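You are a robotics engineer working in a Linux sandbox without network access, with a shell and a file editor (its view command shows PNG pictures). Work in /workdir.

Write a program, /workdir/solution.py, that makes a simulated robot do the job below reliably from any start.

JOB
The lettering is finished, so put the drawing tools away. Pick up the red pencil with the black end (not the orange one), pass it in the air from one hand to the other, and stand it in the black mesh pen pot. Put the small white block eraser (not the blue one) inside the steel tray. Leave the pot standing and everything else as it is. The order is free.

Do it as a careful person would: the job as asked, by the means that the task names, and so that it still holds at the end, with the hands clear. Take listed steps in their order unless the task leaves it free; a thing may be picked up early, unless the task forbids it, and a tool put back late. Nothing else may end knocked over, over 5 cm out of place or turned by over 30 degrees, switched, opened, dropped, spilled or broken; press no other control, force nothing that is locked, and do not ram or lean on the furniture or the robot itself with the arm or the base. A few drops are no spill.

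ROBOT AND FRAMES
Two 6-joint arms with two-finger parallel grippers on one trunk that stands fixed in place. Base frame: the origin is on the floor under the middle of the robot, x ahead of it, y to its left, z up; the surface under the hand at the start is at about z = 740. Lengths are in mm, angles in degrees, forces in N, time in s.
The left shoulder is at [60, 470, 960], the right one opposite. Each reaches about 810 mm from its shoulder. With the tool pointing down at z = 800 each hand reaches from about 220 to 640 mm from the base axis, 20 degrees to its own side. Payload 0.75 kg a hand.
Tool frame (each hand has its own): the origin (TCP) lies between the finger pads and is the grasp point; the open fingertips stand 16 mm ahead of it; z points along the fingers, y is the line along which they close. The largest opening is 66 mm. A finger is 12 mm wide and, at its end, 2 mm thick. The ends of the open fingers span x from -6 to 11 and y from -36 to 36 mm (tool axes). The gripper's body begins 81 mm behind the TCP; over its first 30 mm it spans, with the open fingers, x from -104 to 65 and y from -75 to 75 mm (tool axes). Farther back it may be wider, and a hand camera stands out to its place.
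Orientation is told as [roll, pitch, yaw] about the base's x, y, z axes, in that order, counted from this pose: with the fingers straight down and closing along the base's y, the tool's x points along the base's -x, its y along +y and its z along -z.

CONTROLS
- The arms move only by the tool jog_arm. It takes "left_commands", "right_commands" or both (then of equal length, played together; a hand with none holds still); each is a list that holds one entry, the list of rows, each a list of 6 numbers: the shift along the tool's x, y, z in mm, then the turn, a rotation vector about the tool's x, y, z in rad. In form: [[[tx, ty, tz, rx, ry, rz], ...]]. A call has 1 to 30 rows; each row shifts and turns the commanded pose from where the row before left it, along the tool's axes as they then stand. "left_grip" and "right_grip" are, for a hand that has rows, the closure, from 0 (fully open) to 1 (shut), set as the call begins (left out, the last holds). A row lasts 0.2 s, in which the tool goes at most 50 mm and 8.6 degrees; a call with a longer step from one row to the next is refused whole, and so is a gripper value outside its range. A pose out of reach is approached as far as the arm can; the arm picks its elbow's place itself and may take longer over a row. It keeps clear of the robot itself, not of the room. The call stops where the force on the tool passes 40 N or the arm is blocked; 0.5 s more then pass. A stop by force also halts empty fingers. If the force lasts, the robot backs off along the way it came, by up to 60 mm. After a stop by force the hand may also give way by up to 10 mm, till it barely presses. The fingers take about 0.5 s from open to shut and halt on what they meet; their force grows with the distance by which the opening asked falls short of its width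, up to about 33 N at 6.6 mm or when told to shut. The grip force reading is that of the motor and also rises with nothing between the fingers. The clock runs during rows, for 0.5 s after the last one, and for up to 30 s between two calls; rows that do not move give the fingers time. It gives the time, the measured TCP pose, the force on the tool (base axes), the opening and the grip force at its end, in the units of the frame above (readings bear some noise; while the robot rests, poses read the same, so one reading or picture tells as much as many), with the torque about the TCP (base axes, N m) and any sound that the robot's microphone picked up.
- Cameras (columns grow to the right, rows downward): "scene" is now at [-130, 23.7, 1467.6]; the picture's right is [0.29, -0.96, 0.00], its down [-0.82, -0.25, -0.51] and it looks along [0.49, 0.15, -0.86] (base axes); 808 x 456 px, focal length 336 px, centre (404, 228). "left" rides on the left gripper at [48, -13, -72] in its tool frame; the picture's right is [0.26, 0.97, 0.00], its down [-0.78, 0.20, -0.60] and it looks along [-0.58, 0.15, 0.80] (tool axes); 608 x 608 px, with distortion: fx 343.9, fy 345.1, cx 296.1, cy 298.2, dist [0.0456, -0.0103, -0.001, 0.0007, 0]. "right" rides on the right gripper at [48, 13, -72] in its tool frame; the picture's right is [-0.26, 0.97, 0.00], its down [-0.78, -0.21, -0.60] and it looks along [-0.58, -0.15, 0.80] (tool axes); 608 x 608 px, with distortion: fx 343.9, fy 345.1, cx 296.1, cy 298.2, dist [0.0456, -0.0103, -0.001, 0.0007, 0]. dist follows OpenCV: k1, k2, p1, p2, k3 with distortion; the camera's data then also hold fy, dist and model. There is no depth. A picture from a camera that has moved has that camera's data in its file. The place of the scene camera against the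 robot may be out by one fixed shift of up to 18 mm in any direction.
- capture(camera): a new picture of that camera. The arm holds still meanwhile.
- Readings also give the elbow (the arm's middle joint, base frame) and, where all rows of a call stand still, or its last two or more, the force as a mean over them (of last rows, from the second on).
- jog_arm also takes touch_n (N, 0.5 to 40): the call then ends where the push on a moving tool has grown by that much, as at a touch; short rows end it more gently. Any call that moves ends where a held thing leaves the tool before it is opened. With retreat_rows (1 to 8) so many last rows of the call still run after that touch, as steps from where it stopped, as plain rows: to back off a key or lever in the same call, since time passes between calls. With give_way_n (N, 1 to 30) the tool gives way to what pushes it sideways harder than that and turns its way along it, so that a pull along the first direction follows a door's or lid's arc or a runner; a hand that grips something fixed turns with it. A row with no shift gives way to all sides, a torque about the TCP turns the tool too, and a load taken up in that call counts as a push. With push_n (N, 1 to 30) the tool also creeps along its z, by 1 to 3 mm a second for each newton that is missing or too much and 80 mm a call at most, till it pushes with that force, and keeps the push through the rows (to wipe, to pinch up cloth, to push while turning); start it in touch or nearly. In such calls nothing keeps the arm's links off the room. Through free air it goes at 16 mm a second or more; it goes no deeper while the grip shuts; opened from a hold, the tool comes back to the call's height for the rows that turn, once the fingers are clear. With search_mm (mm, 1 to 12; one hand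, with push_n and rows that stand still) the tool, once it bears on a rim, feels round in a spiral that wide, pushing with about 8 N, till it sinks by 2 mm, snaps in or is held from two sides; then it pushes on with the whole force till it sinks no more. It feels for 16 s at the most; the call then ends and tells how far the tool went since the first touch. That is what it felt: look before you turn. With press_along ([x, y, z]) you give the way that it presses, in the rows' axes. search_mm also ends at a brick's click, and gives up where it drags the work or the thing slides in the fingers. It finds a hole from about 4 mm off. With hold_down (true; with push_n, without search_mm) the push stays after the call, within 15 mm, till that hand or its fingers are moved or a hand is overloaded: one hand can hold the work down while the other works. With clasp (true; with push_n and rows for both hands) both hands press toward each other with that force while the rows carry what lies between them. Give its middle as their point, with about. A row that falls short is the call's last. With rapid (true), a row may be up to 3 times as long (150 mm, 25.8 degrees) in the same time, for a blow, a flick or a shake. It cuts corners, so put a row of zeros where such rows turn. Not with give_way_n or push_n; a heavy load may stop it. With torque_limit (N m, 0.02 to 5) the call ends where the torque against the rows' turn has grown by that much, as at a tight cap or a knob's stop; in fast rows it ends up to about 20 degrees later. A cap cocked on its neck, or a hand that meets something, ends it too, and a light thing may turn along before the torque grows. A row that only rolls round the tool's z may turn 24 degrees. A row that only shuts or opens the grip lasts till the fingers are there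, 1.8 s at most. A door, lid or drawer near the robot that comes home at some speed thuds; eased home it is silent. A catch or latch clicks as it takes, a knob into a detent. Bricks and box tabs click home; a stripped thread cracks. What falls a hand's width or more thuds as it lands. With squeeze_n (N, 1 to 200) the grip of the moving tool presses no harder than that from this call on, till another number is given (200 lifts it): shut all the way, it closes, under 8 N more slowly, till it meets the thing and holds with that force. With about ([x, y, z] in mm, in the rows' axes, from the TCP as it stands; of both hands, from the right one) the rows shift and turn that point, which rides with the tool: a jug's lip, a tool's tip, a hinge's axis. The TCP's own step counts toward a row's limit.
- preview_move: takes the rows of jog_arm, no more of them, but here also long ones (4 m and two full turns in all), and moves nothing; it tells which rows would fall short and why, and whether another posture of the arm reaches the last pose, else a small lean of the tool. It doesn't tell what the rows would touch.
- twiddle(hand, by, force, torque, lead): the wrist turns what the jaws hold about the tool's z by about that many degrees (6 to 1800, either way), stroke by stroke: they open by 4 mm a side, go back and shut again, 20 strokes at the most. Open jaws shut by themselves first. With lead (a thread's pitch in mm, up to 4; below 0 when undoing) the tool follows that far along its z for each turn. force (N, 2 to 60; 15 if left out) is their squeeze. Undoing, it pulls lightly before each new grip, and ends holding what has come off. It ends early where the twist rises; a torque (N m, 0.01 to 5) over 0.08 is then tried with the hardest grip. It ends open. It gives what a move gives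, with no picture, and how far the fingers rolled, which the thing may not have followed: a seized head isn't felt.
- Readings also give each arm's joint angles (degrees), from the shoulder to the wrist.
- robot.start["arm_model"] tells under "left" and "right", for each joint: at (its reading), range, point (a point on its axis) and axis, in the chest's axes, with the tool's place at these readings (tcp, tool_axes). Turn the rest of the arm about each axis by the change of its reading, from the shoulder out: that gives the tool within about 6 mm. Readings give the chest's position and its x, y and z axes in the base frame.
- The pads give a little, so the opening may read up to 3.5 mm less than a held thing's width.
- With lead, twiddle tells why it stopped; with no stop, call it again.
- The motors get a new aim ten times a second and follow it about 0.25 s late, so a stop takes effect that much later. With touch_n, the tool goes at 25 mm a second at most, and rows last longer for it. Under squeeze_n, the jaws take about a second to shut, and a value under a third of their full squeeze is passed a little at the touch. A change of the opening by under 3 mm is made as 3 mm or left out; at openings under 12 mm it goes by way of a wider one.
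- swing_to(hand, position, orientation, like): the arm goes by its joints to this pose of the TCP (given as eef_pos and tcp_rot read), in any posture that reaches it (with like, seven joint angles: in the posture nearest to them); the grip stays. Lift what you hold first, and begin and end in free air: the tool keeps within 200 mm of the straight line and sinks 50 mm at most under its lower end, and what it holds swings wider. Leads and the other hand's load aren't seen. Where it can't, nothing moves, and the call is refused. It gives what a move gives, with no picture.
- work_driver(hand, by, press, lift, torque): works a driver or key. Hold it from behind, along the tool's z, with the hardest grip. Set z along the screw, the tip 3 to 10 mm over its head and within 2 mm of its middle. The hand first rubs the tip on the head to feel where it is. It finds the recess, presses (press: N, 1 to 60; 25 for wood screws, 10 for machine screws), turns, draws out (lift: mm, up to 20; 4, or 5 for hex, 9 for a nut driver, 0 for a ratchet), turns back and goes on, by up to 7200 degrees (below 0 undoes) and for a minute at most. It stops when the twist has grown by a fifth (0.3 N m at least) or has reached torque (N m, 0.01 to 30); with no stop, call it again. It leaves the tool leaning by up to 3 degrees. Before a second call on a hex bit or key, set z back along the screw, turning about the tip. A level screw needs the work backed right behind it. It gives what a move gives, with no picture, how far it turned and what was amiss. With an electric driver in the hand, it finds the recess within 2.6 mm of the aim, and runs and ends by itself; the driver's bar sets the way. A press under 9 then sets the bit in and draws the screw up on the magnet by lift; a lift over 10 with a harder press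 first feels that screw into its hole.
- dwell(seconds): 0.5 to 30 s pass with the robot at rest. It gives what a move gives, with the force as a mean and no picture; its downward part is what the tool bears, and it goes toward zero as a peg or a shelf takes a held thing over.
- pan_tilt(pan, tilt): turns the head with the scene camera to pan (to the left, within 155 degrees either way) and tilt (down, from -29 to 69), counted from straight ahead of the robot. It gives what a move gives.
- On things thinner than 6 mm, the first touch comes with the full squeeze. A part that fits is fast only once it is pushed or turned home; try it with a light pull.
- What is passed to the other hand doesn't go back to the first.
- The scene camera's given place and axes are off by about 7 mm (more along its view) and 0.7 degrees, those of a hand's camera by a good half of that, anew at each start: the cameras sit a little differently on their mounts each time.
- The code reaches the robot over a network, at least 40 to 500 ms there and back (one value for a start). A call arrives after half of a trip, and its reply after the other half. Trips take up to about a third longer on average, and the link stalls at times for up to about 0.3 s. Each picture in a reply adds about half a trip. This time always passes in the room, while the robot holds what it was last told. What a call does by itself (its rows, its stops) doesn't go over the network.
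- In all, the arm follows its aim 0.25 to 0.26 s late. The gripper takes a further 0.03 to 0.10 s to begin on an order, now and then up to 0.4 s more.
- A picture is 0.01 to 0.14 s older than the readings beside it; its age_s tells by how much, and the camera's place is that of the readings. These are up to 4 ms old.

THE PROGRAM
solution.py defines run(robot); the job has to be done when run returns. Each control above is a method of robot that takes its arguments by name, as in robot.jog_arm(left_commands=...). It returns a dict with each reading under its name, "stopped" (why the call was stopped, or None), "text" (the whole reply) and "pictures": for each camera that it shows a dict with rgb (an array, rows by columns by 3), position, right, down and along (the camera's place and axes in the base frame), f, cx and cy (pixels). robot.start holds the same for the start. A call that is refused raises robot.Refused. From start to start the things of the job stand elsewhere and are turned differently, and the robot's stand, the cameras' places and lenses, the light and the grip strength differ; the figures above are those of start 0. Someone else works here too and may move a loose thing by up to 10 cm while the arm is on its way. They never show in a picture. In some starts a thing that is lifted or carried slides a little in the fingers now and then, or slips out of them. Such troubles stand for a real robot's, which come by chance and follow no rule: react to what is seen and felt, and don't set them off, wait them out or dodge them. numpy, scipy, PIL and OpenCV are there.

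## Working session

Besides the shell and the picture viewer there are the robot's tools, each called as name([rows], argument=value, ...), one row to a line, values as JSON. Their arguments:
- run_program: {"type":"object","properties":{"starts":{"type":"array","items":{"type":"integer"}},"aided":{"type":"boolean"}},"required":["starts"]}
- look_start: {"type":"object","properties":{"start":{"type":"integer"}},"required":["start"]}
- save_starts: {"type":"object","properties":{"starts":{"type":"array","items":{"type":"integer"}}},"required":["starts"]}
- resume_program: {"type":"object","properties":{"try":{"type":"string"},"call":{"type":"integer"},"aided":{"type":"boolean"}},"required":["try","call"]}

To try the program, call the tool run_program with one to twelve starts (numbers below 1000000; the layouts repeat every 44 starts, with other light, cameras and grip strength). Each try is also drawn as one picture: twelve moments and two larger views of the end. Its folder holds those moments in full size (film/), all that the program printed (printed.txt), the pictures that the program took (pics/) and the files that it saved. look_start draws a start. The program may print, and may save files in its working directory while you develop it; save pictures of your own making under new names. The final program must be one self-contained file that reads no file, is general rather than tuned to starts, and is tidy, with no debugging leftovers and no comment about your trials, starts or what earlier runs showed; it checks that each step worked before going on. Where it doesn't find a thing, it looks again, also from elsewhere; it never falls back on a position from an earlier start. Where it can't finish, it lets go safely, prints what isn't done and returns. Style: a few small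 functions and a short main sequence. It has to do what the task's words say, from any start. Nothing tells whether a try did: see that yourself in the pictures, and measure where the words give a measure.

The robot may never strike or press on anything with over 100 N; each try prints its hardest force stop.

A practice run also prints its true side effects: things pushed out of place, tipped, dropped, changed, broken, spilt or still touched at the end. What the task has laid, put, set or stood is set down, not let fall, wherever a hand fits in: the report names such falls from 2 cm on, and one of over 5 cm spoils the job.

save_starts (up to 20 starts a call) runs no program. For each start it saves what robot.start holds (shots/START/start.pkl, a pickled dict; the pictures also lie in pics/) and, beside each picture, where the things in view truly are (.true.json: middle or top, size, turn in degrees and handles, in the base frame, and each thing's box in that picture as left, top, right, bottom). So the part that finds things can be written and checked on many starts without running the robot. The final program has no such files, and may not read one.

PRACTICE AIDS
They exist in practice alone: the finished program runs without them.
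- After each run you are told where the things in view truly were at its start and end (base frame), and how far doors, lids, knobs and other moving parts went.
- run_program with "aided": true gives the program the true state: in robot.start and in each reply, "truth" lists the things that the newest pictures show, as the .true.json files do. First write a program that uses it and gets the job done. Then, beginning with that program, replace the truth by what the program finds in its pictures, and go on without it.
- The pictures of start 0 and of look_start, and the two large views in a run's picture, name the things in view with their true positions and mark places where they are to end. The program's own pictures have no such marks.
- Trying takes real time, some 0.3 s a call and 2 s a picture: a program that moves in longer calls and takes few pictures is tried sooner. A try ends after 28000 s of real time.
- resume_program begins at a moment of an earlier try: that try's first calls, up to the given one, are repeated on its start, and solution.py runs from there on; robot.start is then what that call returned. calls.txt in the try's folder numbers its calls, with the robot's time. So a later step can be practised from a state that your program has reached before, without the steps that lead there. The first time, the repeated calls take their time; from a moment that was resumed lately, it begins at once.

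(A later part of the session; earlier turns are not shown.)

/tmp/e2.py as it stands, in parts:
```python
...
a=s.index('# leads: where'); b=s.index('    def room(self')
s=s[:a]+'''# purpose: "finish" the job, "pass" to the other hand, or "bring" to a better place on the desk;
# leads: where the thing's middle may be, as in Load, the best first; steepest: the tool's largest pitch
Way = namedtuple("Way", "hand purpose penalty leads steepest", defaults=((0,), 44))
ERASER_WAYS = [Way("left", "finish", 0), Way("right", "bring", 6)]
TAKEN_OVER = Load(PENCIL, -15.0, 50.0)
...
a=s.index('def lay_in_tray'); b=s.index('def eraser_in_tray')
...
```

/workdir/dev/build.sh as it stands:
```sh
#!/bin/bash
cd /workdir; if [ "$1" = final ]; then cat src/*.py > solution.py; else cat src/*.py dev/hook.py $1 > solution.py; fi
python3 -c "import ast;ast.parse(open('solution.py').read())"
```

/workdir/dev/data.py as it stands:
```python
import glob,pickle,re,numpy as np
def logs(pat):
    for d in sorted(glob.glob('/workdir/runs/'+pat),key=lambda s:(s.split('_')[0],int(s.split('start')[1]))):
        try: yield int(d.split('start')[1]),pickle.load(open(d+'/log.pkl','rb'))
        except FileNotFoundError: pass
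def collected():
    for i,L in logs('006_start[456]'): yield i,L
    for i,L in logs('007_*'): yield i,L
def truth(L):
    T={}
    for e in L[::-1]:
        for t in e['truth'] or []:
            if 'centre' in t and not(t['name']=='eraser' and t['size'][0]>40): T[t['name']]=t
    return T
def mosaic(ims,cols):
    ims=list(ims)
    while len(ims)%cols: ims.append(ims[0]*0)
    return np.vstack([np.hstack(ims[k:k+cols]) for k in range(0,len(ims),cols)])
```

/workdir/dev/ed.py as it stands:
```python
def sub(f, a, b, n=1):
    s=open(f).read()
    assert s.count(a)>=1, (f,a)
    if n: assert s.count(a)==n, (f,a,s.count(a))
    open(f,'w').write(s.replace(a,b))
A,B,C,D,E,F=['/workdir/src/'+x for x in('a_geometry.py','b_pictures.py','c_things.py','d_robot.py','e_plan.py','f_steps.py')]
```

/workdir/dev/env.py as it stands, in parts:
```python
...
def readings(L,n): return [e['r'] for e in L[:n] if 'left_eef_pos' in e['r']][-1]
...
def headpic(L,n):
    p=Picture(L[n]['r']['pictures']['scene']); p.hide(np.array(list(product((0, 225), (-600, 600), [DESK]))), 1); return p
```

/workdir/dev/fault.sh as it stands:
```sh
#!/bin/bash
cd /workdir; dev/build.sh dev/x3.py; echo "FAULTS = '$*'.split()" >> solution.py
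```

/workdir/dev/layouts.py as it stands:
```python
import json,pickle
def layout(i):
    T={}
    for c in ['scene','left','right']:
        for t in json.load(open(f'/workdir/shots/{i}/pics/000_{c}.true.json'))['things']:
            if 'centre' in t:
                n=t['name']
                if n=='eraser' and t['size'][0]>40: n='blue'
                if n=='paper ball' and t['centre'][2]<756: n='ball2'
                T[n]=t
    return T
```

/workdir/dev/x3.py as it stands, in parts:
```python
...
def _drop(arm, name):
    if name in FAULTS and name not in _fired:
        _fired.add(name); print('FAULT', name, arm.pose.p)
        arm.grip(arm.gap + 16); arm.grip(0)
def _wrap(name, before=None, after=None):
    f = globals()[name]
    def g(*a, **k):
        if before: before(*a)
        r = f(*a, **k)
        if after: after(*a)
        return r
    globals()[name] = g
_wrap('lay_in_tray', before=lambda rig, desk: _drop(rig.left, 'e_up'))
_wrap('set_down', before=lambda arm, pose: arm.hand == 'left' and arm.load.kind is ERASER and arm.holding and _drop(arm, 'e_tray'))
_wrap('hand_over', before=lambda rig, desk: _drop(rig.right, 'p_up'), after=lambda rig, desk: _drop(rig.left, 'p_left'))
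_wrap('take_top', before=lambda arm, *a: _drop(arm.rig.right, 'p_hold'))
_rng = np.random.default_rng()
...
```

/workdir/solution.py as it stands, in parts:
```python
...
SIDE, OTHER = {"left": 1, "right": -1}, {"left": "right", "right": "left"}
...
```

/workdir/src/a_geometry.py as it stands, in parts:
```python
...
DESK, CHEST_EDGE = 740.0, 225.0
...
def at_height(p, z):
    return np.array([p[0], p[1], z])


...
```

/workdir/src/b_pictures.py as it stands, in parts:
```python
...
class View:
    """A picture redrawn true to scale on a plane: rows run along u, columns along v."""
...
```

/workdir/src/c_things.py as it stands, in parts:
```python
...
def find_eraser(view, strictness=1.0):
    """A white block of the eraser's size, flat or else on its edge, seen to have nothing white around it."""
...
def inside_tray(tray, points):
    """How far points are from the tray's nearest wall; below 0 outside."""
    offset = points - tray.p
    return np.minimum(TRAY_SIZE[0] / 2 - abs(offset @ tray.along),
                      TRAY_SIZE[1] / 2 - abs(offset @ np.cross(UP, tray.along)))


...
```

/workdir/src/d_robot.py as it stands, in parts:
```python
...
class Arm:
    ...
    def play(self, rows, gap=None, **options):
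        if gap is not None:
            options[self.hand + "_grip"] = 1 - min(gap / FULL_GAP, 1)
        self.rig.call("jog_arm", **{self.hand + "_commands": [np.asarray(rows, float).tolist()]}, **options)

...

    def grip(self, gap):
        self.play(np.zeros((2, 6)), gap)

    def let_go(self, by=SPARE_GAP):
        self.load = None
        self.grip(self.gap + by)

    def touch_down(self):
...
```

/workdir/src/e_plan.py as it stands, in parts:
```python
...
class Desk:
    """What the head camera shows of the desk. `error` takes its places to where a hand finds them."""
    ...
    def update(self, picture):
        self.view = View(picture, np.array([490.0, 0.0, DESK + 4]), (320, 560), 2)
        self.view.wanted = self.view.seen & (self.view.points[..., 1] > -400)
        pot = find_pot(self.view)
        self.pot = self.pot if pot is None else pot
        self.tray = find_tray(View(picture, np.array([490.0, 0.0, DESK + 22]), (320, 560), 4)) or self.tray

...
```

```bash
cd /workdir && python3 - <<'EOF'
s=open('dev/x3.py').read()
s=s.replace("_wrap('lay_in_tray', before=lambda rig, desk: _drop(rig.left, 'e_up'))","_wrap('lay_in_tray', before=lambda arm, desk: _drop(arm, 'e_up'))")
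s=s.replace("before=lambda rig, desk: _drop(rig.right, 'p_up'), after=lambda rig, desk: _drop(rig.left, 'p_left'))","before=lambda g, t: _drop(g, 'p_up'), after=lambda g, t: _drop(t, 'p_left'))")
s=s.replace("_drop(arm.rig.right, 'p_hold')","_drop(arm.rig.arms[OTHER[arm.hand]], 'p_hold')")
s+='''
_ways = pencil_ways
def pencil_ways(taker):
    w = _ways(taker)
    return w[1:] if taker is None and 'left_gives' in FAULTS else w
_fetch = fetch
def fetch(*a):
    r = _fetch(*a); print('fetched', a[2].name, r[0].hand, r[1]); return r
'''
open('dev/x3.py','w').write(s)
EOF
dev/fault.sh left_gives; tail -3 solution.py
```

```text
def fetch(*a):
    r = _fetch(*a); print('fetched', a[2].name, r[0].hand, r[1]); return r
FAULTS = 'left_gives'.split()
```

run_program(starts=[74,88,92], aided=true)

```text
start 74: the program ran to its end; ended at 236 s after 136 calls; force stops 0; side effects: none; picture: runs/020_start74/film.png
truly, at the start (base frame, mm): HB pencil middle [565.0, -58.0, 744.0], turned 144.0 degrees; pen pot top [428.0, 84.0, 744.0], turned -148.0 degrees; eraser middle [462.0, 9.0, 745.0], turned -110.0 degrees; steel tray top [360.0, 324.0, 744.0], turned -166.0 degrees; sharpener crank middle [337.0, -653.0, 801.0], turned to 0.0 degrees (shut 0.0, open 360.0); pen pot middle [428.0, 84.0, 789.0], turned -148.0 degrees; shavings drawer middle [379.0, -604.0, 763.0], slid to 0.0 (shut 0.0, open 46.0); steel tray middle [360.0, 324.0, 753.0], turned -166.0 degrees; pot sharpener middle [426.0, 338.0, 760.0], turned -135.0 degrees; glue stick middle [509.0, -700.0, 788.0], turned -135.0 degrees; ruler middle [505.0, 386.0, 764.0], turned -112.0 degrees; paper ball middle [277.0, -445.0, 755.0]; marker pen middle [619.0, -619.0, 749.0], turned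 -130.0 degrees; practice sheet middle [487.0, -388.0, 740.0], its own corners [[509.0, -262.0, 740.0], [361.0, -410.0, 740.0], [465.0, -515.0, 740.0], [614.0, -366.0, 740.0]], 100% lying open; sponge middle [304.0, -346.0, 756.0]; masking tape middle [686.0, -672.0, 752.0], turned -135.0 degrees
truly, at the end (base frame, mm): HB pencil middle [419.0, 71.0, 816.0], turned 54.0 degrees; pen pot top [429.0, 85.0, 744.0], turned -149.0 degrees; eraser middle [348.0, 317.0, 749.0], turned -26.0 degrees; steel tray top [360.0, 324.0, 744.0], turned -166.0 degrees; paper ball middle [277.0, -445.0, 755.0]; sponge middle [304.0, -346.0, 756.0]; steel tray middle [360.0, 324.0, 753.0], turned -166.0 degrees; pot sharpener middle [426.0, 338.0, 760.0], turned -135.0 degrees; sharpener crank middle [337.0, -653.0, 801.0], turned to 0.0 degrees (shut 0.0, open 360.0); shavings drawer middle [379.0, -604.0, 763.0], slid to 0.0 (shut 0.0, open 46.0); paper ball middle [403.0, -261.0, 757.0]; ruler middle [505.0, 386.0, 764.0], turned -111.0 degrees; practice sheet middle [487.0, -388.0, 740.0], its own corners [[509.0, -262.0, 740.0], [361.0, -410.0, 740.0], [465.0, -515.0, 740.0], [614.0, -366.0, 740.0]], 100% lying open; 2B pencil middle [622.0, -438.0, 744.0], turned -131.0 degrees; pen pot middle [429.0, 85.0, 789.0], turned -149.0 degrees; 4B pencil middle [649.0, -451.0, 744.0], turned -137.0 degrees
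truly, parts that move: sharpener crank turns from 0 (shut) to 360 (open) degrees: 0 at the start, 0 to 0 on the way, 0 at the end; shavings drawer slides from 0 (shut) to 46 (open) mm: 0 at the start, 0 to 0 on the way, 0 at the end
fetched eraser right bring
fetched eraser left finish
fetched pencil left pass

start 88: the program ran to its end; ended at 226 s after 134 calls; force stops 0; side effects: none; picture: runs/020_start88/film.png
truly, at the start (base frame, mm): HB pencil middle [552.0, -111.0, 744.0], turned -81.0 degrees; pen pot top [410.0, 17.0, 744.0], turned -149.0 degrees; eraser middle [453.0, -64.0, 745.0], turned 61.0 degrees; steel tray top [360.0, 253.0, 744.0], turned -166.0 degrees; pen pot middle [410.0, 17.0, 789.0], turned -149.0 degrees; steel tray middle [360.0, 253.0, 753.0], turned -166.0 degrees; pot sharpener middle [426.0, 267.0, 760.0], turned -135.0 degrees; paper ball middle [403.0, -332.0, 757.0]; ruler middle [505.0, 315.0, 764.0], turned -112.0 degrees; sponge middle [304.0, -417.0, 756.0]
truly, at the end (base frame, mm): HB pencil middle [392.0, 35.0, 814.0], turned 63.0 degrees; pen pot top [383.0, 23.0, 744.0], turned -146.0 degrees; eraser middle [345.0, 266.0, 749.0], turned -33.0 degrees; steel tray top [360.0, 253.0, 744.0], turned -166.0 degrees; sponge middle [304.0, -417.0, 756.0]; paper ball middle [276.0, -516.0, 755.0]; paper ball middle [403.0, -332.0, 757.0]; steel tray middle [360.0, 253.0, 753.0], turned -166.0 degrees; pot sharpener middle [426.0, 267.0, 760.0], turned -135.0 degrees; practice sheet middle [487.0, -459.0, 740.0], its own corners [[509.0, -332.0, 740.0], [361.0, -481.0, 740.0], [465.0, -585.0, 740.0], [614.0, -437.0, 740.0]], 100% lying open; ruler middle [505.0, 315.0, 764.0], turned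 -111.0 degrees; shavings drawer middle [379.0, -675.0, 763.0], slid to 0.0 (shut 0.0, open 46.0); sharpener crank middle [337.0, -724.0, 801.0], turned to 0.0 degrees (shut 0.0, open 360.0); 2B pencil middle [622.0, -509.0, 744.0], turned -131.0 degrees; 4B pencil middle [649.0, -522.0, 744.0], turned -137.0 degrees
truly, parts that move: shavings drawer slides from 0 (shut) to 46 (open) mm: 0 at the start, 0 to 0 on the way, 0 at the end; sharpener crank turns from 0 (shut) to 360 (open) degrees: 0 at the start, 0 to 0 on the way, 0 at the end
fetched eraser right bring
fetched eraser left finish
fetched pencil left pass

start 92: the program ran to its end; ended at 558 s after 439 calls; force stops 6, the hardest at 40 N; side effects: none; picture: runs/020_start92/film.png
truly, at the start (base frame, mm): HB pencil middle [561.0, -96.0, 744.0], turned -162.0 degrees; pen pot top [361.0, -57.0, 744.0], turned -9.0 degrees; eraser middle [503.0, 95.0, 745.0], turned -43.0 degrees; steel tray top [360.0, 253.0, 744.0], turned -166.0 degrees; pen pot middle [361.0, -57.0, 789.0], turned -9.0 degrees; pot sharpener middle [426.0, 267.0, 760.0], turned -135.0 degrees; steel tray middle [360.0, 253.0, 753.0], turned -166.0 degrees; ruler middle [505.0, 315.0, 764.0], turned -112.0 degrees; paper ball middle [403.0, -332.0, 757.0]; sponge middle [304.0, -417.0, 756.0]; practice sheet middle [487.0, -459.0, 740.0], its own corners [[509.0, -332.0, 740.0], [361.0, -481.0, 740.0], [465.0, -585.0, 740.0], [614.0, -437.0, 740.0]], 100% lying open
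truly, at the end (base frame, mm): HB pencil middle [557.0, -98.0, 744.0], turned -159.0 degrees; eraser middle [344.0, 251.0, 749.0], turned -35.0 degrees; steel tray top [360.0, 253.0, 744.0], turned -166.0 degrees; sponge middle [304.0, -417.0, 756.0]; paper ball middle [276.0, -516.0, 755.0]; paper ball middle [403.0, -332.0, 757.0]; steel tray middle [360.0, 253.0, 753.0], turned -166.0 degrees; pot sharpener middle [426.0, 267.0, 760.0], turned -135.0 degrees; practice sheet middle [487.0, -459.0, 740.0], its own corners [[509.0, -332.0, 740.0], [361.0, -481.0, 740.0], [465.0, -585.0, 740.0], [614.0, -437.0, 740.0]], 100% lying open; ruler middle [505.0, 315.0, 764.0], turned -111.0 degrees; shavings drawer middle [379.0, -675.0, 763.0], slid to 0.0 (shut 0.0, open 46.0); sharpener crank middle [337.0, -724.0, 801.0], turned to 0.0 degrees (shut 0.0, open 360.0); pen pot middle [360.0, -57.0, 789.0], turned -9.0 degrees; 2B pencil middle [622.0, -509.0, 744.0], turned -131.0 degrees; 4B pencil middle [649.0, -522.0, 744.0], turned -137.0 degrees
truly, parts that move: shavings drawer slides from 0 (shut) to 46 (open) mm: 0 at the start, 0 to 0 on the way, 0 at the end; sharpener crank turns from 0 (shut) to 360 (open) degrees: 0 at the start, 0 to 0 on the way, 0 at the end
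fetched eraser left finish
Setback: the pencil is not in the left hand
fetched pencil left pass
Setback: the pencil is not to be seen in the hand
Setback: the pencil is not in the left hand
fetched pencil left pass
Setback: the pencil is not to be seen in the hand
Setback: the pencil is not in the left hand
Setback: the pencil is not in the left hand
Setback: the pencil is not in the left hand
Setback: the pencil is not in the left hand
Setback: the pencil is not in the left hand
Setback: the pencil is not in the left hand
Not done: the pencil is not seen in the pot
```

```bash
cd /workdir && python3 dev/sum.py '020_*'; cat dev/trace.py; cat dev/pics.py
```

```text
74 20 z764; r17.7; 27 z761; 48 z758; l17.7; 56 z768; 79 z755; l6.9; r6.0; r6.0; r3.3; aim; aim; 126 z887
88 20 z756; 21 ERASER [4. 2. 2.]; r18.0; 27 z759; 51 z764; l19.1; 59 z768; 75 PEN POT [-10.   2.   0.]; 77 PEN POT [-10.   1.   0.]; 80 HB PENCIL [-3. -3.  0.]; 82 z752; 83 HB PENCIL [5. 1. 0.]; l4.6; 84 PEN POT [-6.  3.  0.]; r2.2; aim; aim; 124 z862
92 19 ERASER [4. 6. 0.]; 21 z757; l17.3; 30 z763; 64 z759; l0.0; 99 z759; 100 STOP stopped in row 1 (left hand): the force on the tool passed its limit at 40 N (the readings; l1.9; 124 z758; 155 z759; l0.0; 189 z759; 190 STOP stopped in row 1 (left hand): the force on the tool passed its limit at 40 N (the readings; l1.9; 214 z758; 249 z759; 250 STOP stopped in row 1 (left hand): the force on the tool passed its limit at 40 N (the readings; l11.8; 260 REF; 284 z759; l0.0; 295 REF; 320 STOP stopped in row 1 (left hand): the force on the tool passed its limit at 40 N (the readings; 322 z760; l0.0; 358 z759; l0.0; 369 REF; 393 STOP stopped in row 1 (left hand): the force on the tool passed its limit at 40 N (the readings; 395 z759; l0.0; 406 REF; 432 z759; 433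 STOP stopped in row 1 (left hand): the force on the tool passed its limit at 40 N (the readings; l13.1
import sys,pickle,glob,numpy as np
np.set_printoptions(precision=0,suppress=True,linewidth=200)
d=sorted(glob.glob('/workdir/runs/'+sys.argv[1]))[-1]; L=pickle.load(open(d+'/log.pkl','rb'))
a=int(sys.argv[2]) if len(sys.argv)>2 else 0; b=int(sys.argv[3]) if len(sys.argv)>3 else 9999
f=lambda v:'('+','.join('%.0f'%x for x in v)+')'
for n,e in enumerate(L):
    if not a<=n<=b or n==0: continue
    k,r=e['args'],e['r']; w='/'.join(e['where'].split('/')[-3:])
    if e['fn']=='capture': print(n,w,'PIC',k['camera']); continue
    h=k.get('hand') or ('left' if 'left_commands' in k else 'right')
    if h+'_eef_pos' not in r: print(n,w,r['text']); continue
    rows=np.array(k[h+'_commands'][0]) if h+'_commands' in k else None
    print(n,w,h[0],'' if rows is None else 'd%.0f'%np.linalg.norm(rows[:,:3],axis=1).sum(),f(r[h+'_eef_pos']),f(r[h+'_tcp_rot']),'F'+f(r[h+'_contact_force']),'g%.1f'%r[h+'_finger_gap'],'q'+f(r[h+'_joint angles'][4:]),r['stopped'] or '')
exec(open('/workdir/dev/env.py').read())
ims=[]; S=380
for a in sys.argv[1:]:
    if 'start' in a: d=sorted(glob.glob('/workdir/runs/'+a))[-1]; L=pickle.load(open(d+'/log.pkl','rb')); continue
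    n=int(a); e=L[n]; c=e['args']['camera']; im=e['r']['pictures'][c]['rgb'][:,:,::-1]
    im=cv2.resize(im[60:340,280:560] if c=='scene' else im,(S,S),interpolation=cv2.INTER_AREA if c!='scene' else cv2.INTER_CUBIC)
    ims.append(put(im,'%s %d %s'%(d.split('_')[-1],n,c)))
save(ims,min(len(ims),4))
```

```bash
cd /workdir && python3 dev/trace.py 020_start88 68 90; python3 dev/trace.py 020_start92 50 130 | cut -c1-170
```

```text
68 look_over/travel/swing l  (387,98,938) (0,0,-49) F(-12,15,-4) g65.6 q(-0,81,0) 
69 fetch/look_over/look PIC left
70 fetch/match_cameras/head_picture PIC scene
71 pick_up/travel/swing l  (524,-28,933) (5,-42,-74) F(-17,15,0) g65.6 q(24,45,-42) 
72 fetch/pick_up/grip l d0 (524,-30,934) (5,-43,-74) F(-12,11,1) g36.5 q(24,45,-42) 
73 reach/move/jog l d142 (538,-38,791) (6,-44,-75) F(-16,14,6) g36.5 q(34,30,-55) 
74 pick_up/steer/look PIC left
75 reach/move/jog l d15 (535,-37,782) (6,-45,-74) F(9,-6,3) g36.5 q(38,28,-58) 
76 pick_up/steer/look PIC left
77 reach/move/jog l d11 (524,-40,774) (6,-44,-76) F(8,-6,1) g36.5 q(38,26,-59) 
78 fetch/pick_up/touch_down l d0 (525,-41,753) (7,-44,-76) F(-16,15,11) g36.7 q(41,25,-62) 
79 fetch/pick_up/touch_down l d0 (525,-42,753) (7,-45,-76) F(-8,10,11) g36.7 q(42,25,-63) 
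80 fetch/pick_up/grip l d0 (522,-44,752) (7,-44,-76) F(-15,13,11) g15.4 q(41,25,-62) 
81 fetch/pick_up/touch_down l d0 (523,-44,752) (7,-44,-76) F(-18,14,11) g15.2 q(41,25,-62) 
82 fetch/pick_up/touch_down l d0 (524,-45,752) (7,-45,-76) F(-10,8,9) g15.4 q(41,25,-62) 
83 fetch/pick_up/grip l d0 (523,-45,752) (7,-44,-76) F(-11,9,8) g4.6 q(41,25,-62) 
84 rise/move/jog l d193 (512,-32,907) (5,-42,-75) F(0,0,-8) g4.4 q(25,41,-43) 
85 rise/move/jog l d75 (501,-20,980) (5,-42,-75) F(5,-5,-6) g4.4 q(22,47,-39) 
86 hand_over/travel/swing l  (471,98,955) (-2,-28,-89) F(16,-12,-1) g4.4 q(27,66,-64) 
87 reach/move/jog l d103 (496,2,982) (177,-76,92) F(-14,10,6) g4.4 q(121,74,-134) 
88 reach/move/jog l d17 (500,-0,967) (179,-75,91) F(-15,10,6) g4.4 q(122,74,-135) 
89 travel/move/jog r d156 (360,-297,938) (-0,0,29) F(-11,-7,-1) g66.0 q(-0,67,1) 
90 take_top/travel/swing r  (535,-194,1150) (180,-86,-150) F(-7,-2,3) g66.0 q(-0,-27,0) 
50 reach/move/jog l d21 (514,-99,795) (-6,-44,-26) F(7,-12,3) g41.9 q(-24,37,40) 
51 reach/move/jog l d15 (514,-99,793) (-6,-44,-26) F(7,-10,2) g41.9 q(-24,37,41) 
52 pick_up/steer/look PIC left
53 reach/move/jog l d17 (514,-98,792) (-6,-44,-26) F(6,-10,1) g41.9 q(-24,37,41) 
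54 reach/move/jog l d17 (514,-99,792) (-7,-44,-25) F(6,-10,3) g41.9 q(-25,36,42) 
55 reach/move/jog l d16 (514,-97,786) (-6,-44,-26) F(7,-11,3) g41.9 q(-25,36,42) 
56 reach/move/jog l d12 (513,-97,786) (-6,-44,-26) F(-0,1,4) g41.9 q(-25,36,42) 
57 fetch/pick_up/touch_down l d0 (513,-96,781) (-6,-44,-26) F(6,-10,2) g41.9 q(-26,35,43) 
58 fetch/pick_up/touch_down l d0 (512,-95,777) (-6,-44,-26) F(6,-9,2) g41.9 q(-26,34,44) 
59 fetch/pick_up/touch_down l d0 (511,-94,772) (-6,-44,-26) F(6,-8,3) g41.9 q(-27,33,45) 
60 fetch/pick_up/touch_down l d0 (511,-94,770) (-7,-44,-25) F(6,-8,3) g41.9 q(-27,32,45) 
61 fetch/pick_up/grip l d0 (510,-93,767) (-7,-44,-25) F(-3,4,4) g19.8 q(-27,32,45) 
62 fetch/pick_up/touch_down l d0 (509,-92,762) (-7,-44,-26) F(7,-11,1) g19.8 q(-28,31,46) 
63 fetch/pick_up/touch_down l d0 (508,-91,759) (-6,-44,-26) F(-1,-1,4) g20.2 q(-29,30,47) 
64 fetch/pick_up/touch_down l d0 (508,-91,759) (-6,-45,-26) F(8,-17,5) g20.2 q(-30,30,47) 
65 fetch/pick_up/grip l d0 (509,-90,758) (-7,-45,-26) F(10,-18,2) g0.0 q(-30,30,48) 
66 park/let_go/grip l d0 (503,-96,760) (-7,-45,-26) F(-4,3,4) g25.6 q(-30,29,48) 
67 rise/move/jog l d221 (497,-76,943) (-5,-42,-27) F(-2,1,-8) g25.9 q(-19,50,34) 
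68 park/park/grip l d0 (497,-76,947) (-5,-42,-27) F(14,-21,-3) g65.9 q(-19,50,34) 
69 park/travel/swing l  (282,419,975) (0,1,-10) F(12,-5,0) g65.9 q(-0,74,3) 
70 attempt/<lambda>/survey r  (279,-420,977) (-0,1,10) F(2,0,-0) g65.9 q(-0,75,3) 
71 <lambda>/survey/head_picture PIC scene
72 look_over/travel/swing l  (388,81,938) (0,1,-50) F(-14,17,-4) g65.9 q(0,83,0) 
73 fetch/look_over/look PIC left
74 fetch/match_cameras/head_picture PIC scene
75 pick_up/travel/swing l  (511,-92,933) (-5,-43,-27) F(-7,11,2) g65.9 q(-17,58,30) 
76 fetch/pick_up/grip l d0 (512,-94,933) (-6,-43,-26) F(-10,15,1) g41.9 q(-17,59,30) 
77 reach/move/jog l d141 (519,-102,831) (-6,-44,-26) F(6,-6,4) g41.9 q(-21,44,37) 
78 reach/move/jog l d38 (518,-101,819) (-6,-44,-26) F(6,-9,3) g41.9 q(-22,42,38) 
79 reach/move/jog l d26 (517,-100,813) (-6,-44,-26) F(-10,16,6) g41.9 q(-23,41,39) 
80 reach/move/jog l d20 (517,-101,813) (-6,-44,-26) F(0,1,5) g41.9 q(-23,40,39) 
81 pick_up/steer/look PIC left
82 reach/move/jog l d32 (517,-101,806) (-6,-44,-25) F(4,-6,5) g41.9 q(-24,39,40) 
83 reach/move/jog l d25 (515,-100,798) (-6,-44,-26) F(4,-8,4) g41.9 q(-24,38,41) 
84 reach/move/jog l d18 (514,-100,794) (-7,-44,-26) F(6,-9,3) g41.9 q(-24,37,41) 
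85 reach/move/jog l d15 (513,-98,788) (-6,-44,-26) F(-2,2,4) g41.9 q(-24,36,41) 
86 pick_up/steer/look PIC left
87 reach/move/jog l d13 (513,-98,788) (-6,-44,-26) F(6,-10,3) g41.9 q(-24,36,41) 
88 reach/move/jog l d13 (513,-98,787) (-6,-44,-26) F(5,-8,3) g41.9 q(-25,36,42) 
89 reach/move/jog l d13 (513,-98,787) (-6,-44,-26) F(-1,1,4) g41.9 q(-25,36,42) 
90 reach/move/jog l d13 (512,-97,784) (-6,-44,-26) F(6,-11,2) g41.9 q(-25,35,42) 
91 fetch/pick_up/touch_down l d0 (512,-96,778) (-6,-44,-26) F(7,-12,2) g41.9 q(-26,34,43) 
92 fetch/pick_up/touch_down l d0 (511,-95,773) (-6,-44,-26) F(1,-3,2) g41.9 q(-26,33,44) 
93 fetch/pick_up/touch_down l d0 (511,-94,768) (-6,-44,-26) F(5,-8,1) g41.9 q(-27,32,45) 
94 fetch/pick_up/touch_down l d0 (510,-92,764) (-6,-44,-26) F(8,-12,1) g41.9 q(-28,31,45) 
95 fetch/pick_up/touch_down l d0 (510,-92,762) (-7,-45,-26) F(12,-20,1) g41.9 q(-29,30,46) 
96 fetch/pick_up/touch_down l d0 (510,-92,761) (-7,-45,-25) F(13,-20,2) g41.9 q(-29,30,47) 
97 fetch/pick_up/grip l d0 (508,-92,759) (-7,-45,-25) F(5,-8,1) g19.8 q(-29,30,47) 
98 fetch/pick_up/touch_down l d0 (508,-92,759) (-7,-45,-26) F(10,-18,4) g19.8 q(-30,29,48) 
99 fetch/pick_up/touch_down l d0 (508,-92,759) (-7,-45,-26) F(11,-20,4) g19.8 q(-31,29,48) 
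100 fetch/pick_up/grip l d0 (510,-90,758) (-7,-45,-26) F(-8,12,2) g1.9 q(-31,29,48) stopped in row 1 (left hand): the force on the tool passed its limit at 40 N (the read
101 rise/move/jog l d187 (501,-78,921) (-5,-44,-27) F(-1,2,-8) g1.9 q(-21,44,36) 
102 rise/move/jog l d62 (493,-66,987) (-6,-44,-26) F(16,-21,-0) g1.9 q(-19,50,34) 
103 hand_over/travel/swing l  (471,99,954) (-2,-28,-89) F(19,-14,-1) g1.9 q(26,67,-64) 
104 reach/move/jog l d104 (499,3,984) (177,-75,93) F(-16,9,6) g1.9 q(121,74,-134) 
105 reach/move/jog l d20 (501,-1,966) (179,-75,91) F(-16,10,7) g1.9 q(122,74,-135) 
106 travel/move/jog r d155 (361,-299,941) (-0,0,29) F(-11,-7,0) g65.9 q(-0,68,0) 
107 take_top/travel/swing r  (535,-195,1154) (-177,-86,-153) F(-1,0,6) g65.9 q(-1,-28,0) 
108 travel/move/jog r d140 (500,-183,1016) (178,-76,-89) F(-14,-2,5) g65.9 q(-71,-90,47) 
109 take_top/locate_top/jog r d61 (534,-145,985) (-179,-75,-90) F(-16,-6,4) g65.9 q(-69,-88,49) 
110 take_top/locate_top/jog r d11 (526,-143,970) (175,-76,-85) F(14,3,-7) g65.9 q(-69,-88,47) 
111 locate_top/sight_top/look PIC right
112 back_off/move/jog r d88 (525,-228,961) (172,-76,-82) F(17,4,-10) g65.9 q(-75,-96,46) 
113 rise/move/jog r d19 (523,-228,981) (173,-75,-83) F(16,2,-10) g65.9 q(-75,-96,48) 
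114 travel/move/jog r d180 (534,-196,1154) (-167,-85,-164) F(2,-1,-10) g65.9 q(2,-28,-3) 
115 park/travel/swing r  (363,-295,939) (0,-0,30) F(-3,-0,3) g65.9 q(0,67,-0) 
116 park/travel/swing r  (282,-418,975) (0,1,10) F(11,4,0) g65.9 q(0,74,2) 
117 rise/move/jog l d75 (500,-4,1018) (-176,-75,86) F(14,-9,-8) g1.9 q(120,71,-128) 
118 park/travel/swing l  (282,418,975) (-0,1,-10) F(13,-5,1) g1.9 q(0,75,2) 
119 attempt/<lambda>/survey r  (281,-419,974) (0,1,10) F(10,3,-2) g65.9 q(0,74,2) 
120 <lambda>/survey/head_picture PIC scene
121 lay_down/travel/swing l  (430,98,937) (1,-39,-15) F(-9,11,1) g1.9 q(-41,39,66) 
122 reach/move/jog l d154 (436,88,789) (-0,-41,-15) F(-2,4,6) g1.9 q(-73,26,104) 
123 g/set_down/touch_down l d0 (434,88,758) (0,-41,-15) F(-9,11,10) g2.6 q(-81,25,112) 
124 g/set_down/touch_down l d0 (435,87,758) (-0,-41,-15) F(-7,10,10) g2.6 q(-82,25,113) 
125 set_down/let_go/grip l d0 (434,85,758) (-1,-41,-15) F(-6,8,11) g14.7 q(-82,25,114) 
126 rise/move/jog l d221 (433,86,954) (2,-39,-16) F(0,1,-8) g14.4 q(-38,42,62) 
127 park/park/grip l d0 (433,87,956) (1,-39,-16) F(2,-4,-6) g65.6 q(-37,42,61) 
128 park/travel/swing l  (282,419,976) (0,1,-10) F(11,-4,-0) g65.6 q(-0,74,3) 
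129 <lambda>/survey/survey r  (280,-420,975) (0,1,10) F(6,2,-0) g65.9 q(0,74,2) 
130 survey/survey/head_picture PIC scene
```

```bash
cd /workdir && cat > /tmp/e3.py <<'EOF'
exec(open('/workdir/dev/ed.py').read())
sub(D,'''    def grip(self, gap):
        self.play(np.zeros((2, 6)), gap)
''','''    def grip(self, gap):
        """A stop by force halts the fingers halfway, so the order is then given again."""
        for _ in range(3):
            self.play(np.zeros((2, 6)), gap)
            if not self.rig.readings["stopped"]:
                return
''')
EOF
python3 /tmp/e3.py && dev/fault.sh e_tray p_hold m_rough m_pot
```

```text
(no output)
```

run_program(starts=[89,93,94,107], aided=true)

```text
start 89: the program ran to its end; ended at 338 s after 207 calls; force stops 0; side effects: eraser was dropped, not set down; eraser was let fall 16 cm into its place; picture: runs/021_start89/film.png
truly, at the start (base frame, mm): HB pencil middle [619.0, -276.0, 744.0], turned -34.0 degrees; pen pot top [460.0, -147.0, 744.0], turned 167.0 degrees; eraser middle [604.0, -64.0, 745.0], turned -32.0 degrees; steel tray top [395.0, 218.0, 744.0], turned -166.0 degrees; steel tray middle [395.0, 218.0, 753.0], turned -166.0 degrees; pen pot middle [460.0, -147.0, 789.0], turned 167.0 degrees; pot sharpener middle [462.0, 232.0, 760.0], turned -135.0 degrees; paper ball middle [438.0, -367.0, 757.0]; ruler middle [540.0, 280.0, 764.0], turned -112.0 degrees; sponge middle [340.0, -452.0, 756.0]
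truly, at the end (base frame, mm): HB pencil middle [452.0, -158.0, 814.0], turned -111.0 degrees; pen pot top [461.0, -146.0, 744.0], turned 168.0 degrees; eraser middle [332.0, 204.0, 749.0], turned -38.0 degrees; steel tray top [392.0, 217.0, 744.0], turned -166.0 degrees; sponge middle [340.0, -452.0, 756.0]; paper ball middle [312.0, -551.0, 755.0]; paper ball middle [438.0, -367.0, 757.0]; steel tray middle [392.0, 217.0, 753.0], turned -166.0 degrees; pot sharpener middle [459.0, 231.0, 760.0], turned -135.0 degrees; practice sheet middle [523.0, -494.0, 740.0], its own corners [[545.0, -368.0, 740.0], [396.0, -516.0, 740.0], [501.0, -621.0, 740.0], [649.0, -472.0, 740.0]], 100% lying open; shavings drawer middle [415.0, -710.0, 763.0], slid to 0.0 (shut 0.0, open 46.0); pen pot middle [461.0, -146.0, 789.0], turned 168.0 degrees; sharpener crank middle [373.0, -759.0, 801.0], turned to 0.0 degrees (shut 0.0, open 360.0); ruler middle [573.0, 258.0, 761.0], turned -130.0 degrees
truly, parts that move: shavings drawer slides from 0 (shut) to 46 (open) mm: 0 at the start, 0 to 0 on the way, 0 at the end; sharpener crank turns from 0 (shut) to 360 (open) degrees: 0 at the start, 0 to 0 on the way, 0 at the end
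FAULT rough [-28.  96.   0.]
fetched eraser right bring
fetched eraser left finish
FAULT e_tray [383.4 219.1 929.8]
Setback: the eraser is not in the left hand
fetched eraser left finish
FAULT rough [-53.   84.8   0. ]
fetched pencil right pass
FAULT p_hold [499.    1.6 963.3]
Setback: the pencil is not to be seen in the hand
fetched pencil left pass
FAULT pot [50.9 86.1  0. ]

start 93: the program ran to its end; ended at 455 s after 230 calls; force stops 0; side effects: eraser was dropped, not set down; eraser was let fall 18 cm into its place; picture: runs/021_start93/film.png
truly, at the start (base frame, mm): HB pencil middle [630.0, -225.0, 744.0], turned 84.0 degrees; pen pot top [305.0, -51.0, 744.0], turned -6.0 degrees; eraser middle [493.0, -53.0, 745.0], turned 111.0 degrees; steel tray top [360.0, 253.0, 744.0], turned -166.0 degrees; sharpener crank middle [337.0, -724.0, 801.0], turned to 0.0 degrees (shut 0.0, open 360.0); shavings drawer middle [379.0, -675.0, 763.0], slid to 0.0 (shut 0.0, open 46.0); glue stick middle [509.0, -771.0, 788.0], turned -135.0 degrees; steel tray middle [360.0, 253.0, 753.0], turned -166.0 degrees; pot sharpener middle [426.0, 267.0, 760.0], turned -135.0 degrees; paper ball middle [276.0, -516.0, 755.0]; pen pot middle [305.0, -51.0, 789.0], turned -6.0 degrees; ruler middle [505.0, 315.0, 764.0], turned -112.0 degrees; marker pen middle [619.0, -689.0, 749.0], turned -130.0 degrees; sponge middle [304.0, -417.0, 756.0]; practice sheet middle [487.0, -459.0, 740.0], its own corners [[509.0, -332.0, 740.0], [361.0, -481.0, 740.0], [465.0, -585.0, 740.0], [614.0, -437.0, 740.0]], 100% lying open; masking tape middle [686.0, -742.0, 752.0], turned -135.0 degrees
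truly, at the end (base frame, mm): HB pencil middle [305.0, -65.0, 814.0], turned -91.0 degrees; eraser middle [304.0, 216.0, 749.0], turned 131.0 degrees; steel tray top [351.0, 249.0, 744.0], turned -166.0 degrees; sponge middle [304.0, -417.0, 756.0]; paper ball middle [276.0, -516.0, 755.0]; paper ball middle [403.0, -332.0, 757.0]; steel tray middle [351.0, 249.0, 753.0], turned -166.0 degrees; pot sharpener middle [419.0, 263.0, 760.0], turned -135.0 degrees; practice sheet middle [487.0, -459.0, 740.0], its own corners [[509.0, -332.0, 740.0], [361.0, -481.0, 740.0], [465.0, -585.0, 740.0], [614.0, -437.0, 740.0]], 100% lying open; ruler middle [501.0, 313.0, 763.0], turned -112.0 degrees; shavings drawer middle [379.0, -675.0, 763.0], slid to 0.0 (shut 0.0, open 46.0); sharpener crank middle [337.0, -724.0, 801.0], turned to 0.0 degrees (shut 0.0, open 360.0); pen pot middle [306.0, -51.0, 789.0], turned -6.0 degrees; 2B pencil middle [622.0, -509.0, 744.0], turned -131.0 degrees; 4B pencil middle [649.0, -522.0, 744.0], turned -137.0 degrees
truly, parts that move: sharpener crank turns from 0 (shut) to 360 (open) degrees: 0 at the start, 0 to 0 on the way, 0 at the end; shavings drawer slides from 0 (shut) to 46 (open) mm: 0 at the start, 0 to 0 on the way, 0 at the end; clip jaw turns from 0 (shut) to 40 (open) degrees: -0 at the start, -0 to -0 on the way, -0 at the end
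FAULT rough [-56.2  82.7   0. ]
fetched eraser left finish
FAULT e_tray [360.1 222.2 931.7]
Setback: the eraser is not in the left hand
fetched eraser left finish
FAULT rough [ 42.6 -90.5   0. ]
fetched pencil right pass
FAULT p_hold [499.8   1.7 965.9]
Setback: the pencil is not to be seen in the hand
fetched pencil left pass
FAULT pot [-56.4  82.6   0. ]
Setback: the pencil does not come to rest over the pot
fetched pencil right finish

start 94: the program ran to its end; ended at 290 s after 180 calls; force stops 0; side effects: eraser was dropped, not set down; eraser was let fall 15 cm into its place; picture: runs/021_start94/film.png
truly, at the start (base frame, mm): HB pencil middle [578.0, -168.0, 744.0], turned -71.0 degrees; pen pot top [409.0, -43.0, 744.0], turned 104.0 degrees; eraser middle [495.0, -10.0, 745.0], turned 158.0 degrees; steel tray top [360.0, 253.0, 744.0], turned -166.0 degrees; pot sharpener middle [426.0, 267.0, 760.0], turned -135.0 degrees; steel tray middle [360.0, 253.0, 753.0], turned -166.0 degrees; ruler middle [505.0, 315.0, 764.0], turned -112.0 degrees; pen pot middle [409.0, -43.0, 789.0], turned 104.0 degrees; paper ball middle [403.0, -332.0, 757.0]; sponge middle [304.0, -417.0, 756.0]
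truly, at the end (base frame, mm): HB pencil middle [406.0, -57.0, 814.0], turned -85.0 degrees; pen pot top [409.0, -43.0, 744.0], turned 104.0 degrees; eraser middle [294.0, 225.0, 749.0], turned 137.0 degrees; steel tray top [363.0, 246.0, 744.0], turned -164.0 degrees; sponge middle [304.0, -417.0, 756.0]; paper ball middle [276.0, -516.0, 755.0]; paper ball middle [403.0, -332.0, 757.0]; steel tray middle [363.0, 246.0, 753.0], turned -164.0 degrees; pot sharpener middle [428.0, 263.0, 760.0], turned -133.0 degrees; practice sheet middle [487.0, -459.0, 740.0], its own corners [[509.0, -332.0, 740.0], [361.0, -481.0, 740.0], [465.0, -585.0, 740.0], [614.0, -437.0, 740.0]], 100% lying open; shavings drawer middle [379.0, -675.0, 763.0], slid to 0.0 (shut 0.0, open 46.0); sharpener crank middle [337.0, -724.0, 801.0], turned to 0.0 degrees (shut 0.0, open 360.0); ruler middle [535.0, 310.0, 761.0], turned -121.0 degrees; 2B pencil middle [622.0, -509.0, 744.0], turned -131.0 degrees; 4B pencil middle [649.0, -522.0, 744.0], turned -137.0 degrees; pen pot middle [409.0, -43.0, 789.0], turned 104.0 degrees
truly, parts that move: shavings drawer slides from 0 (shut) to 46 (open) mm: 0 at the start, 0 to 0 on the way, 0 at the end; sharpener crank turns from 0 (shut) to 360 (open) degrees: 0 at the start, 0 to 0 on the way, 0 at the end
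FAULT rough [-84.4 -53.6   0. ]
fetched eraser left finish
FAULT e_tray [352.3 252.7 932.8]
Setback: the eraser is not in the left hand
fetched eraser left finish
FAULT rough [-65.4 -75.6   0. ]
fetched pencil right pass
FAULT p_hold [501.5   1.7 966.7]
Setback: the pencil is not to be seen in the hand
fetched pencil left pass
FAULT pot [ 81.9 -57.3  -0. ]

start 107: the program ran to its end; ended at 288 s after 175 calls; force stops 0; side effects: eraser was dropped, not set down; eraser was let fall 16 cm into its place; picture: runs/021_start107/film.png
truly, at the start (base frame, mm): HB pencil middle [623.0, -126.0, 744.0], turned 153.0 degrees; pen pot top [447.0, -71.0, 744.0], turned -17.0 degrees; eraser middle [610.0, 85.0, 745.0], turned -36.0 degrees; steel tray top [395.0, 288.0, 744.0], turned -166.0 degrees; sharpener crank middle [372.0, -688.0, 801.0], turned to 0.0 degrees (shut 0.0, open 360.0); glue stick middle [544.0, -735.0, 788.0], turned -135.0 degrees; steel tray middle [395.0, 288.0, 753.0], turned -166.0 degrees; shavings drawer middle [414.0, -639.0, 763.0], slid to 0.0 (shut 0.0, open 46.0); pot sharpener middle [462.0, 302.0, 760.0], turned -135.0 degrees; pen pot middle [447.0, -71.0, 789.0], turned -17.0 degrees; ruler middle [540.0, 350.0, 764.0], turned -112.0 degrees; marker pen middle [654.0, -654.0, 749.0], turned -130.0 degrees; paper ball middle [312.0, -481.0, 755.0]; masking tape middle [721.0, -707.0, 752.0], turned -135.0 degrees; colour pencil middle [691.0, -522.0, 744.0], turned -129.0 degrees; practice sheet middle [523.0, -424.0, 740.0], its own corners [[544.0, -297.0, 740.0], [396.0, -445.0, 740.0], [501.0, -550.0, 740.0], [649.0, -402.0, 740.0]], 100% lying open
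truly, at the end (base frame, mm): HB pencil middle [441.0, -83.0, 814.0], turned -110.0 degrees; pen pot top [447.0, -71.0, 744.0], turned -17.0 degrees; eraser middle [342.0, 257.0, 749.0], turned -43.0 degrees; steel tray top [392.0, 284.0, 744.0], turned -166.0 degrees; sponge middle [339.0, -382.0, 756.0]; paper ball middle [312.0, -481.0, 755.0]; steel tray middle [392.0, 284.0, 753.0], turned -166.0 degrees; paper ball middle [438.0, -296.0, 757.0]; pot sharpener middle [459.0, 299.0, 760.0], turned -135.0 degrees; sharpener crank middle [372.0, -688.0, 801.0], turned to 0.0 degrees (shut 0.0, open 360.0); shavings drawer middle [414.0, -639.0, 763.0], slid to 0.0 (shut 0.0, open 46.0); practice sheet middle [523.0, -424.0, 740.0], its own corners [[544.0, -297.0, 740.0], [396.0, -445.0, 740.0], [501.0, -550.0, 740.0], [649.0, -402.0, 740.0]], 100% lying open; ruler middle [546.0, 356.0, 762.0], turned -111.0 degrees; pen pot middle [447.0, -71.0, 789.0], turned -17.0 degrees; 2B pencil middle [657.0, -474.0, 744.0], turned -131.0 degrees
truly, parts that move: sharpener crank turns from 0 (shut) to 360 (open) degrees: 0 at the start, 0 to 0 on the way, 0 at the end; shavings drawer slides from 0 (shut) to 46 (open) mm: 0 at the start, 0 to 0 on the way, 0 at the end
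FAULT rough [-91.3 -40.9   0. ]
fetched eraser left finish
FAULT e_tray [394.4 284.3 931.5]
Setback: the eraser is not in the left hand
fetched eraser left finish
FAULT rough [98.3 18.2  0. ]
fetched pencil right pass
FAULT p_hold [499.4   0.2 963.7]
Setback: the pencil is not to be seen in the hand
fetched pencil left pass
FAULT pot [94.8 31.7  0. ]
```

```bash
cd /workdir && python3 dev/sum.py '021_*'
```

```text
89 25 z764; r26.7; 33 z762; 55 z758; l18.5; l0.0; 83 z760; l18.2; 92 z761; 120 z758; 121 HB PENCIL [4. 7. 0.]; r6.3; r0.0; 159 z756; l3.6; r3.6; aim; aim; 199 z874
93 24 z762; l17.6; l0.0; 49 STEEL TRAY [-5. -4.  0.]; 51 z759; l17.6; 60 z760; 88 z756; r6.8; r0.0; 128 z757; l6.8; r4.3; aim; aim; aim; aim; aim; aim; 179 z757; 204 z756; r7.2; aim; 220 z865
94 25 z755; l29.5; l0.0; 52 STEEL TRAY [ 4. -8.  0.]; 54 z759; l17.3; 63 z761; 89 HB PENCIL [6. 0. 0.]; 91 z763; r6.0; r0.0; 131 z755; l6.8; r6.8; r4.6; aim; aim; 172 z878
107 23 ERASER [-5. -6.  0.]; 25 z761; l17.5; l0.0; 50 STEEL TRAY [-3. -4.  0.]; 52 z760; l17.2; 60 z763; 89 z760; r6.0; r0.0; 129 z756; l6.8; r4.8; aim; aim; 167 z865
```

```bash
cd /workdir && python3 dev/trace.py 021_start94 38 66 | cut -c1-150;  python3 dev/trace.py 021_start93 160 182 | cut -c1-150; python3 dev/pics.py 021_start94 43 48 50 021_start93 46 47 021_start107 47 49 2>&1 | tail -1
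```

```text
38 look_over/travel/swing l  (252,319,946) (0,-0,-38) F(1,0,7) g66.0 q(0,67,0) 
39 fetch/look_over/look PIC left
40 fetch/match_cameras/head_picture PIC scene
41 pick_up/travel/swing l  (335,266,941) (0,4,12) F(-11,8,-4) g66.0 q(3,71,45) 
42 fetch/pick_up/grip l d0 (336,266,941) (0,4,12) F(-8,5,-2) g46.0 q(3,71,45) 
43 reach/move/jog l d120 (343,263,826) (-0,4,12) F(2,-3,6) g46.0 q(4,49,44) 
44 pick_up/steer/look PIC left
45 reach/move/jog l d43 (334,261,783) (-0,4,12) F(4,-1,6) g46.0 q(5,41,44) 
46 pick_up/steer/look PIC left
47 reach/move/jog l d4 (331,262,777) (0,5,12) F(-10,9,3) g46.0 q(5,41,44) 
48 reach/move/jog l d5 (335,259,780) (0,4,12) F(-9,8,3) g46.0 q(4,42,44) 
49 fetch/pick_up/touch_down l d0 (337,257,763) (0,4,12) F(-4,5,5) g46.0 q(4,39,45) 
50 fetch/pick_up/touch_down l d0 (337,257,760) (0,4,12) F(-3,1,9) g46.3 q(4,38,45) 
51 fetch/pick_up/touch_down l d0 (337,257,760) (0,4,12) F(-3,2,12) g46.3 q(4,38,45) 
52 fetch/pick_up/grip l d0 (338,257,760) (0,4,12) F(-1,2,10) g24.6 q(4,38,44) 
53 fetch/pick_up/touch_down l d0 (338,257,759) (-0,4,12) F(-1,2,9) g24.6 q(4,38,44) 
54 fetch/pick_up/touch_down l d0 (338,256,759) (-0,4,12) F(-2,2,8) g24.6 q(4,38,44) 
55 fetch/pick_up/grip l d0 (338,256,760) (-0,4,12) F(-3,4,9) g17.3 q(5,38,44) 
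56 rise/move/jog l d186 (337,258,929) (2,5,12) F(-1,0,-9) g17.3 q(3,70,46) 
57 lay_in_tray/travel/swing l  (298,224,934) (0,2,-46) F(11,-11,1) g17.3 q(0,68,0) 
58 g/lay_in_tray/head_picture PIC scene
59 reach/move/jog l d144 (302,217,802) (0,-2,-46) F(3,-2,5) g17.3 q(-0,39,-0) 
60 reach/move/jog l d14 (298,221,789) (0,-0,-47) F(3,-2,6) g17.3 q(-0,38,-0) 
61 g/set_down/touch_down l d0 (297,222,769) (0,0,-47) F(1,-0,6) g17.3 q(-0,35,-0) 
62 g/set_down/touch_down l d0 (297,222,761) (0,-0,-47) F(-0,2,12) g17.3 q(-0,34,-0) 
63 g/set_down/touch_down l d0 (297,222,761) (0,-0,-47) F(0,-1,10) g17.3 q(-0,34,-0) 
64 set_down/let_go/grip l d0 (296,222,760) (0,0,-47) F(-0,-0,5) g29.3 q(-0,34,-0) 
65 rise/move/jog l d220 (293,225,965) (0,2,-47) F(2,0,-8) g29.3 q(0,74,-0) 
66 park/park/grip l d0 (293,224,967) (-0,2,-47) F(0,-0,-9) g66.0 q(0,74,-0) 
160 stand_in_pot/aim_at_pot/head_picture PIC scene
161 reach/move/jog r d20 (246,38,1032) (-1,-72,86) F(-5,-13,-0) g4.3 q(118,25,-128) 
162 reach/move/jog r d14 (248,43,1018) (0,-71,85) F(-6,-13,-1) g4.3 q(118,25,-128) 
163 stand_in_pot/aim_at_pot/head_picture PIC scene
164 reach/move/jog r d2 (246,44,1017) (-0,-71,85) F(-3,-10,-1) g4.3 q(117,24,-128) 
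165 stand_in_pot/aim_at_pot/head_picture PIC scene
166 reach/move/jog r d3 (244,43,1020) (-0,-70,90) F(-7,-12,0) g4.3 q(108,28,-121) 
167 stand_in_pot/aim_at_pot/head_picture PIC scene
168 reach/move/jog r d1 (244,43,1020) (0,-70,90) F(-8,-9,2) g4.3 q(107,29,-120) 
169 stand_in_pot/aim_at_pot/head_picture PIC scene
170 reach/move/jog r d2 (245,41,1019) (-0,-70,91) F(-6,-7,0) g4.3 q(105,29,-119) 
171 stand_in_pot/aim_at_pot/head_picture PIC scene
172 rise/move/jog r d21 (244,42,1021) (3,-68,88) F(1,-0,-3) g4.3 q(99,29,-112) 
173 park/travel/swing r  (281,-419,976) (0,1,10) F(11,4,1) g4.3 q(0,74,2) 
174 attempt/<lambda>/survey r  (281,-420,976) (0,1,10) F(11,3,-1) g4.3 q(0,75,2) 
175 <lambda>/survey/head_picture PIC scene
176 lay_down/travel/swing r  (477,-138,938) (-2,20,129) F(-15,-16,0) g4.0 q(-20,85,-81) 
177 reach/move/jog r d155 (498,-115,786) (-3,20,129) F(-5,-5,4) g4.3 q(-22,69,-76) 
178 g/set_down/touch_down r d0 (500,-113,757) (-4,20,129) F(-10,-10,9) g4.3 q(-22,66,-74) 
179 g/set_down/touch_down r d0 (501,-113,757) (-4,20,129) F(-6,-6,8) g4.3 q(-22,66,-74) 
180 set_down/let_go/grip r d0 (501,-113,758) (-4,20,129) F(-5,-5,0) g16.2 q(-23,66,-74) 
181 rise/move/jog r d226 (472,-144,952) (-1,20,130) F(-0,-1,-9) g16.2 q(-21,86,-82) 
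182 park/park/grip r d0 (472,-144,953) (-1,20,130) F(0,-1,-0) g65.9 q(-21,86,-82) 
KeyError: 'camera'
```

```bash
cd /workdir && cat > dev/intray.py <<'EOF'
exec(open('/workdir/dev/env.py').read())
from multiprocessing import Pool
_bf=best_fit; last=[]
def best_fit(*a):
    r=_bf(*a); last.append(r); return r
J=[]
for pat in ['011_*','012_*','013_*','016_*','017_*','020_*','021_*']:
  for i,L in logs(pat):
    S=[n for n,e in enumerate(L) if e['fn']=='capture' and 'survey' in e['where'] and e['args']['camera']=='scene']
    J+=[('empty',i,S[0],headpic(L,S[0])),('in',i,S[-1],headpic(L,S[-1]))]
def one(j):
    tag,i,n,pic=j; d=Desk(); d.update(pic)
    if d.tray is None: return tag,i,n,-1,-1
    view = View(pic, at_height(d.tray.p, DESK + 9), (150, 150), 2)
    view.wanted = inside_tray(d.tray, view.points) > 10
    last.clear(); find_eraser(view,9); return tag,i,n,last[0][0],last[1][0]
with Pool(2) as P: R=P.map(one,J)
for tag,s in(('empty',-1),('in',1)):
    rs=sorted([r for r in R if r[0]==tag],key=lambda r:s*max(r[3:])); print(tag,len(rs),' '.join('%d/%d:%.2f,%.2f'%r[1:] for r in rs[:10]))
EOF
time python3 dev/intray.py
```

```text
empty 39 55/4:0.26,0.32 1/4:0.31,0.23 1003/5:0.25,0.31 93/4:0.30,0.24 89/4:0.30,0.25 30/5:0.23,0.29 74/4:0.28,0.28 94/4:0.22,0.28 1001/4:0.28,0.22 19/4:0.23,0.28
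in 39 1002/353:0.19,0.17 2/4:0.19,0.20 93/230:0.71,0.77 6/85:0.79,0.69 94/180:0.74,0.79 56/126:0.82,0.83 30/121:0.81,0.83 62/130:0.81,0.84 66/102:0.84,0.84 107/175:0.79,0.84
real	0m19.430s
user	0m33.421s
sys	0m2.604s
```

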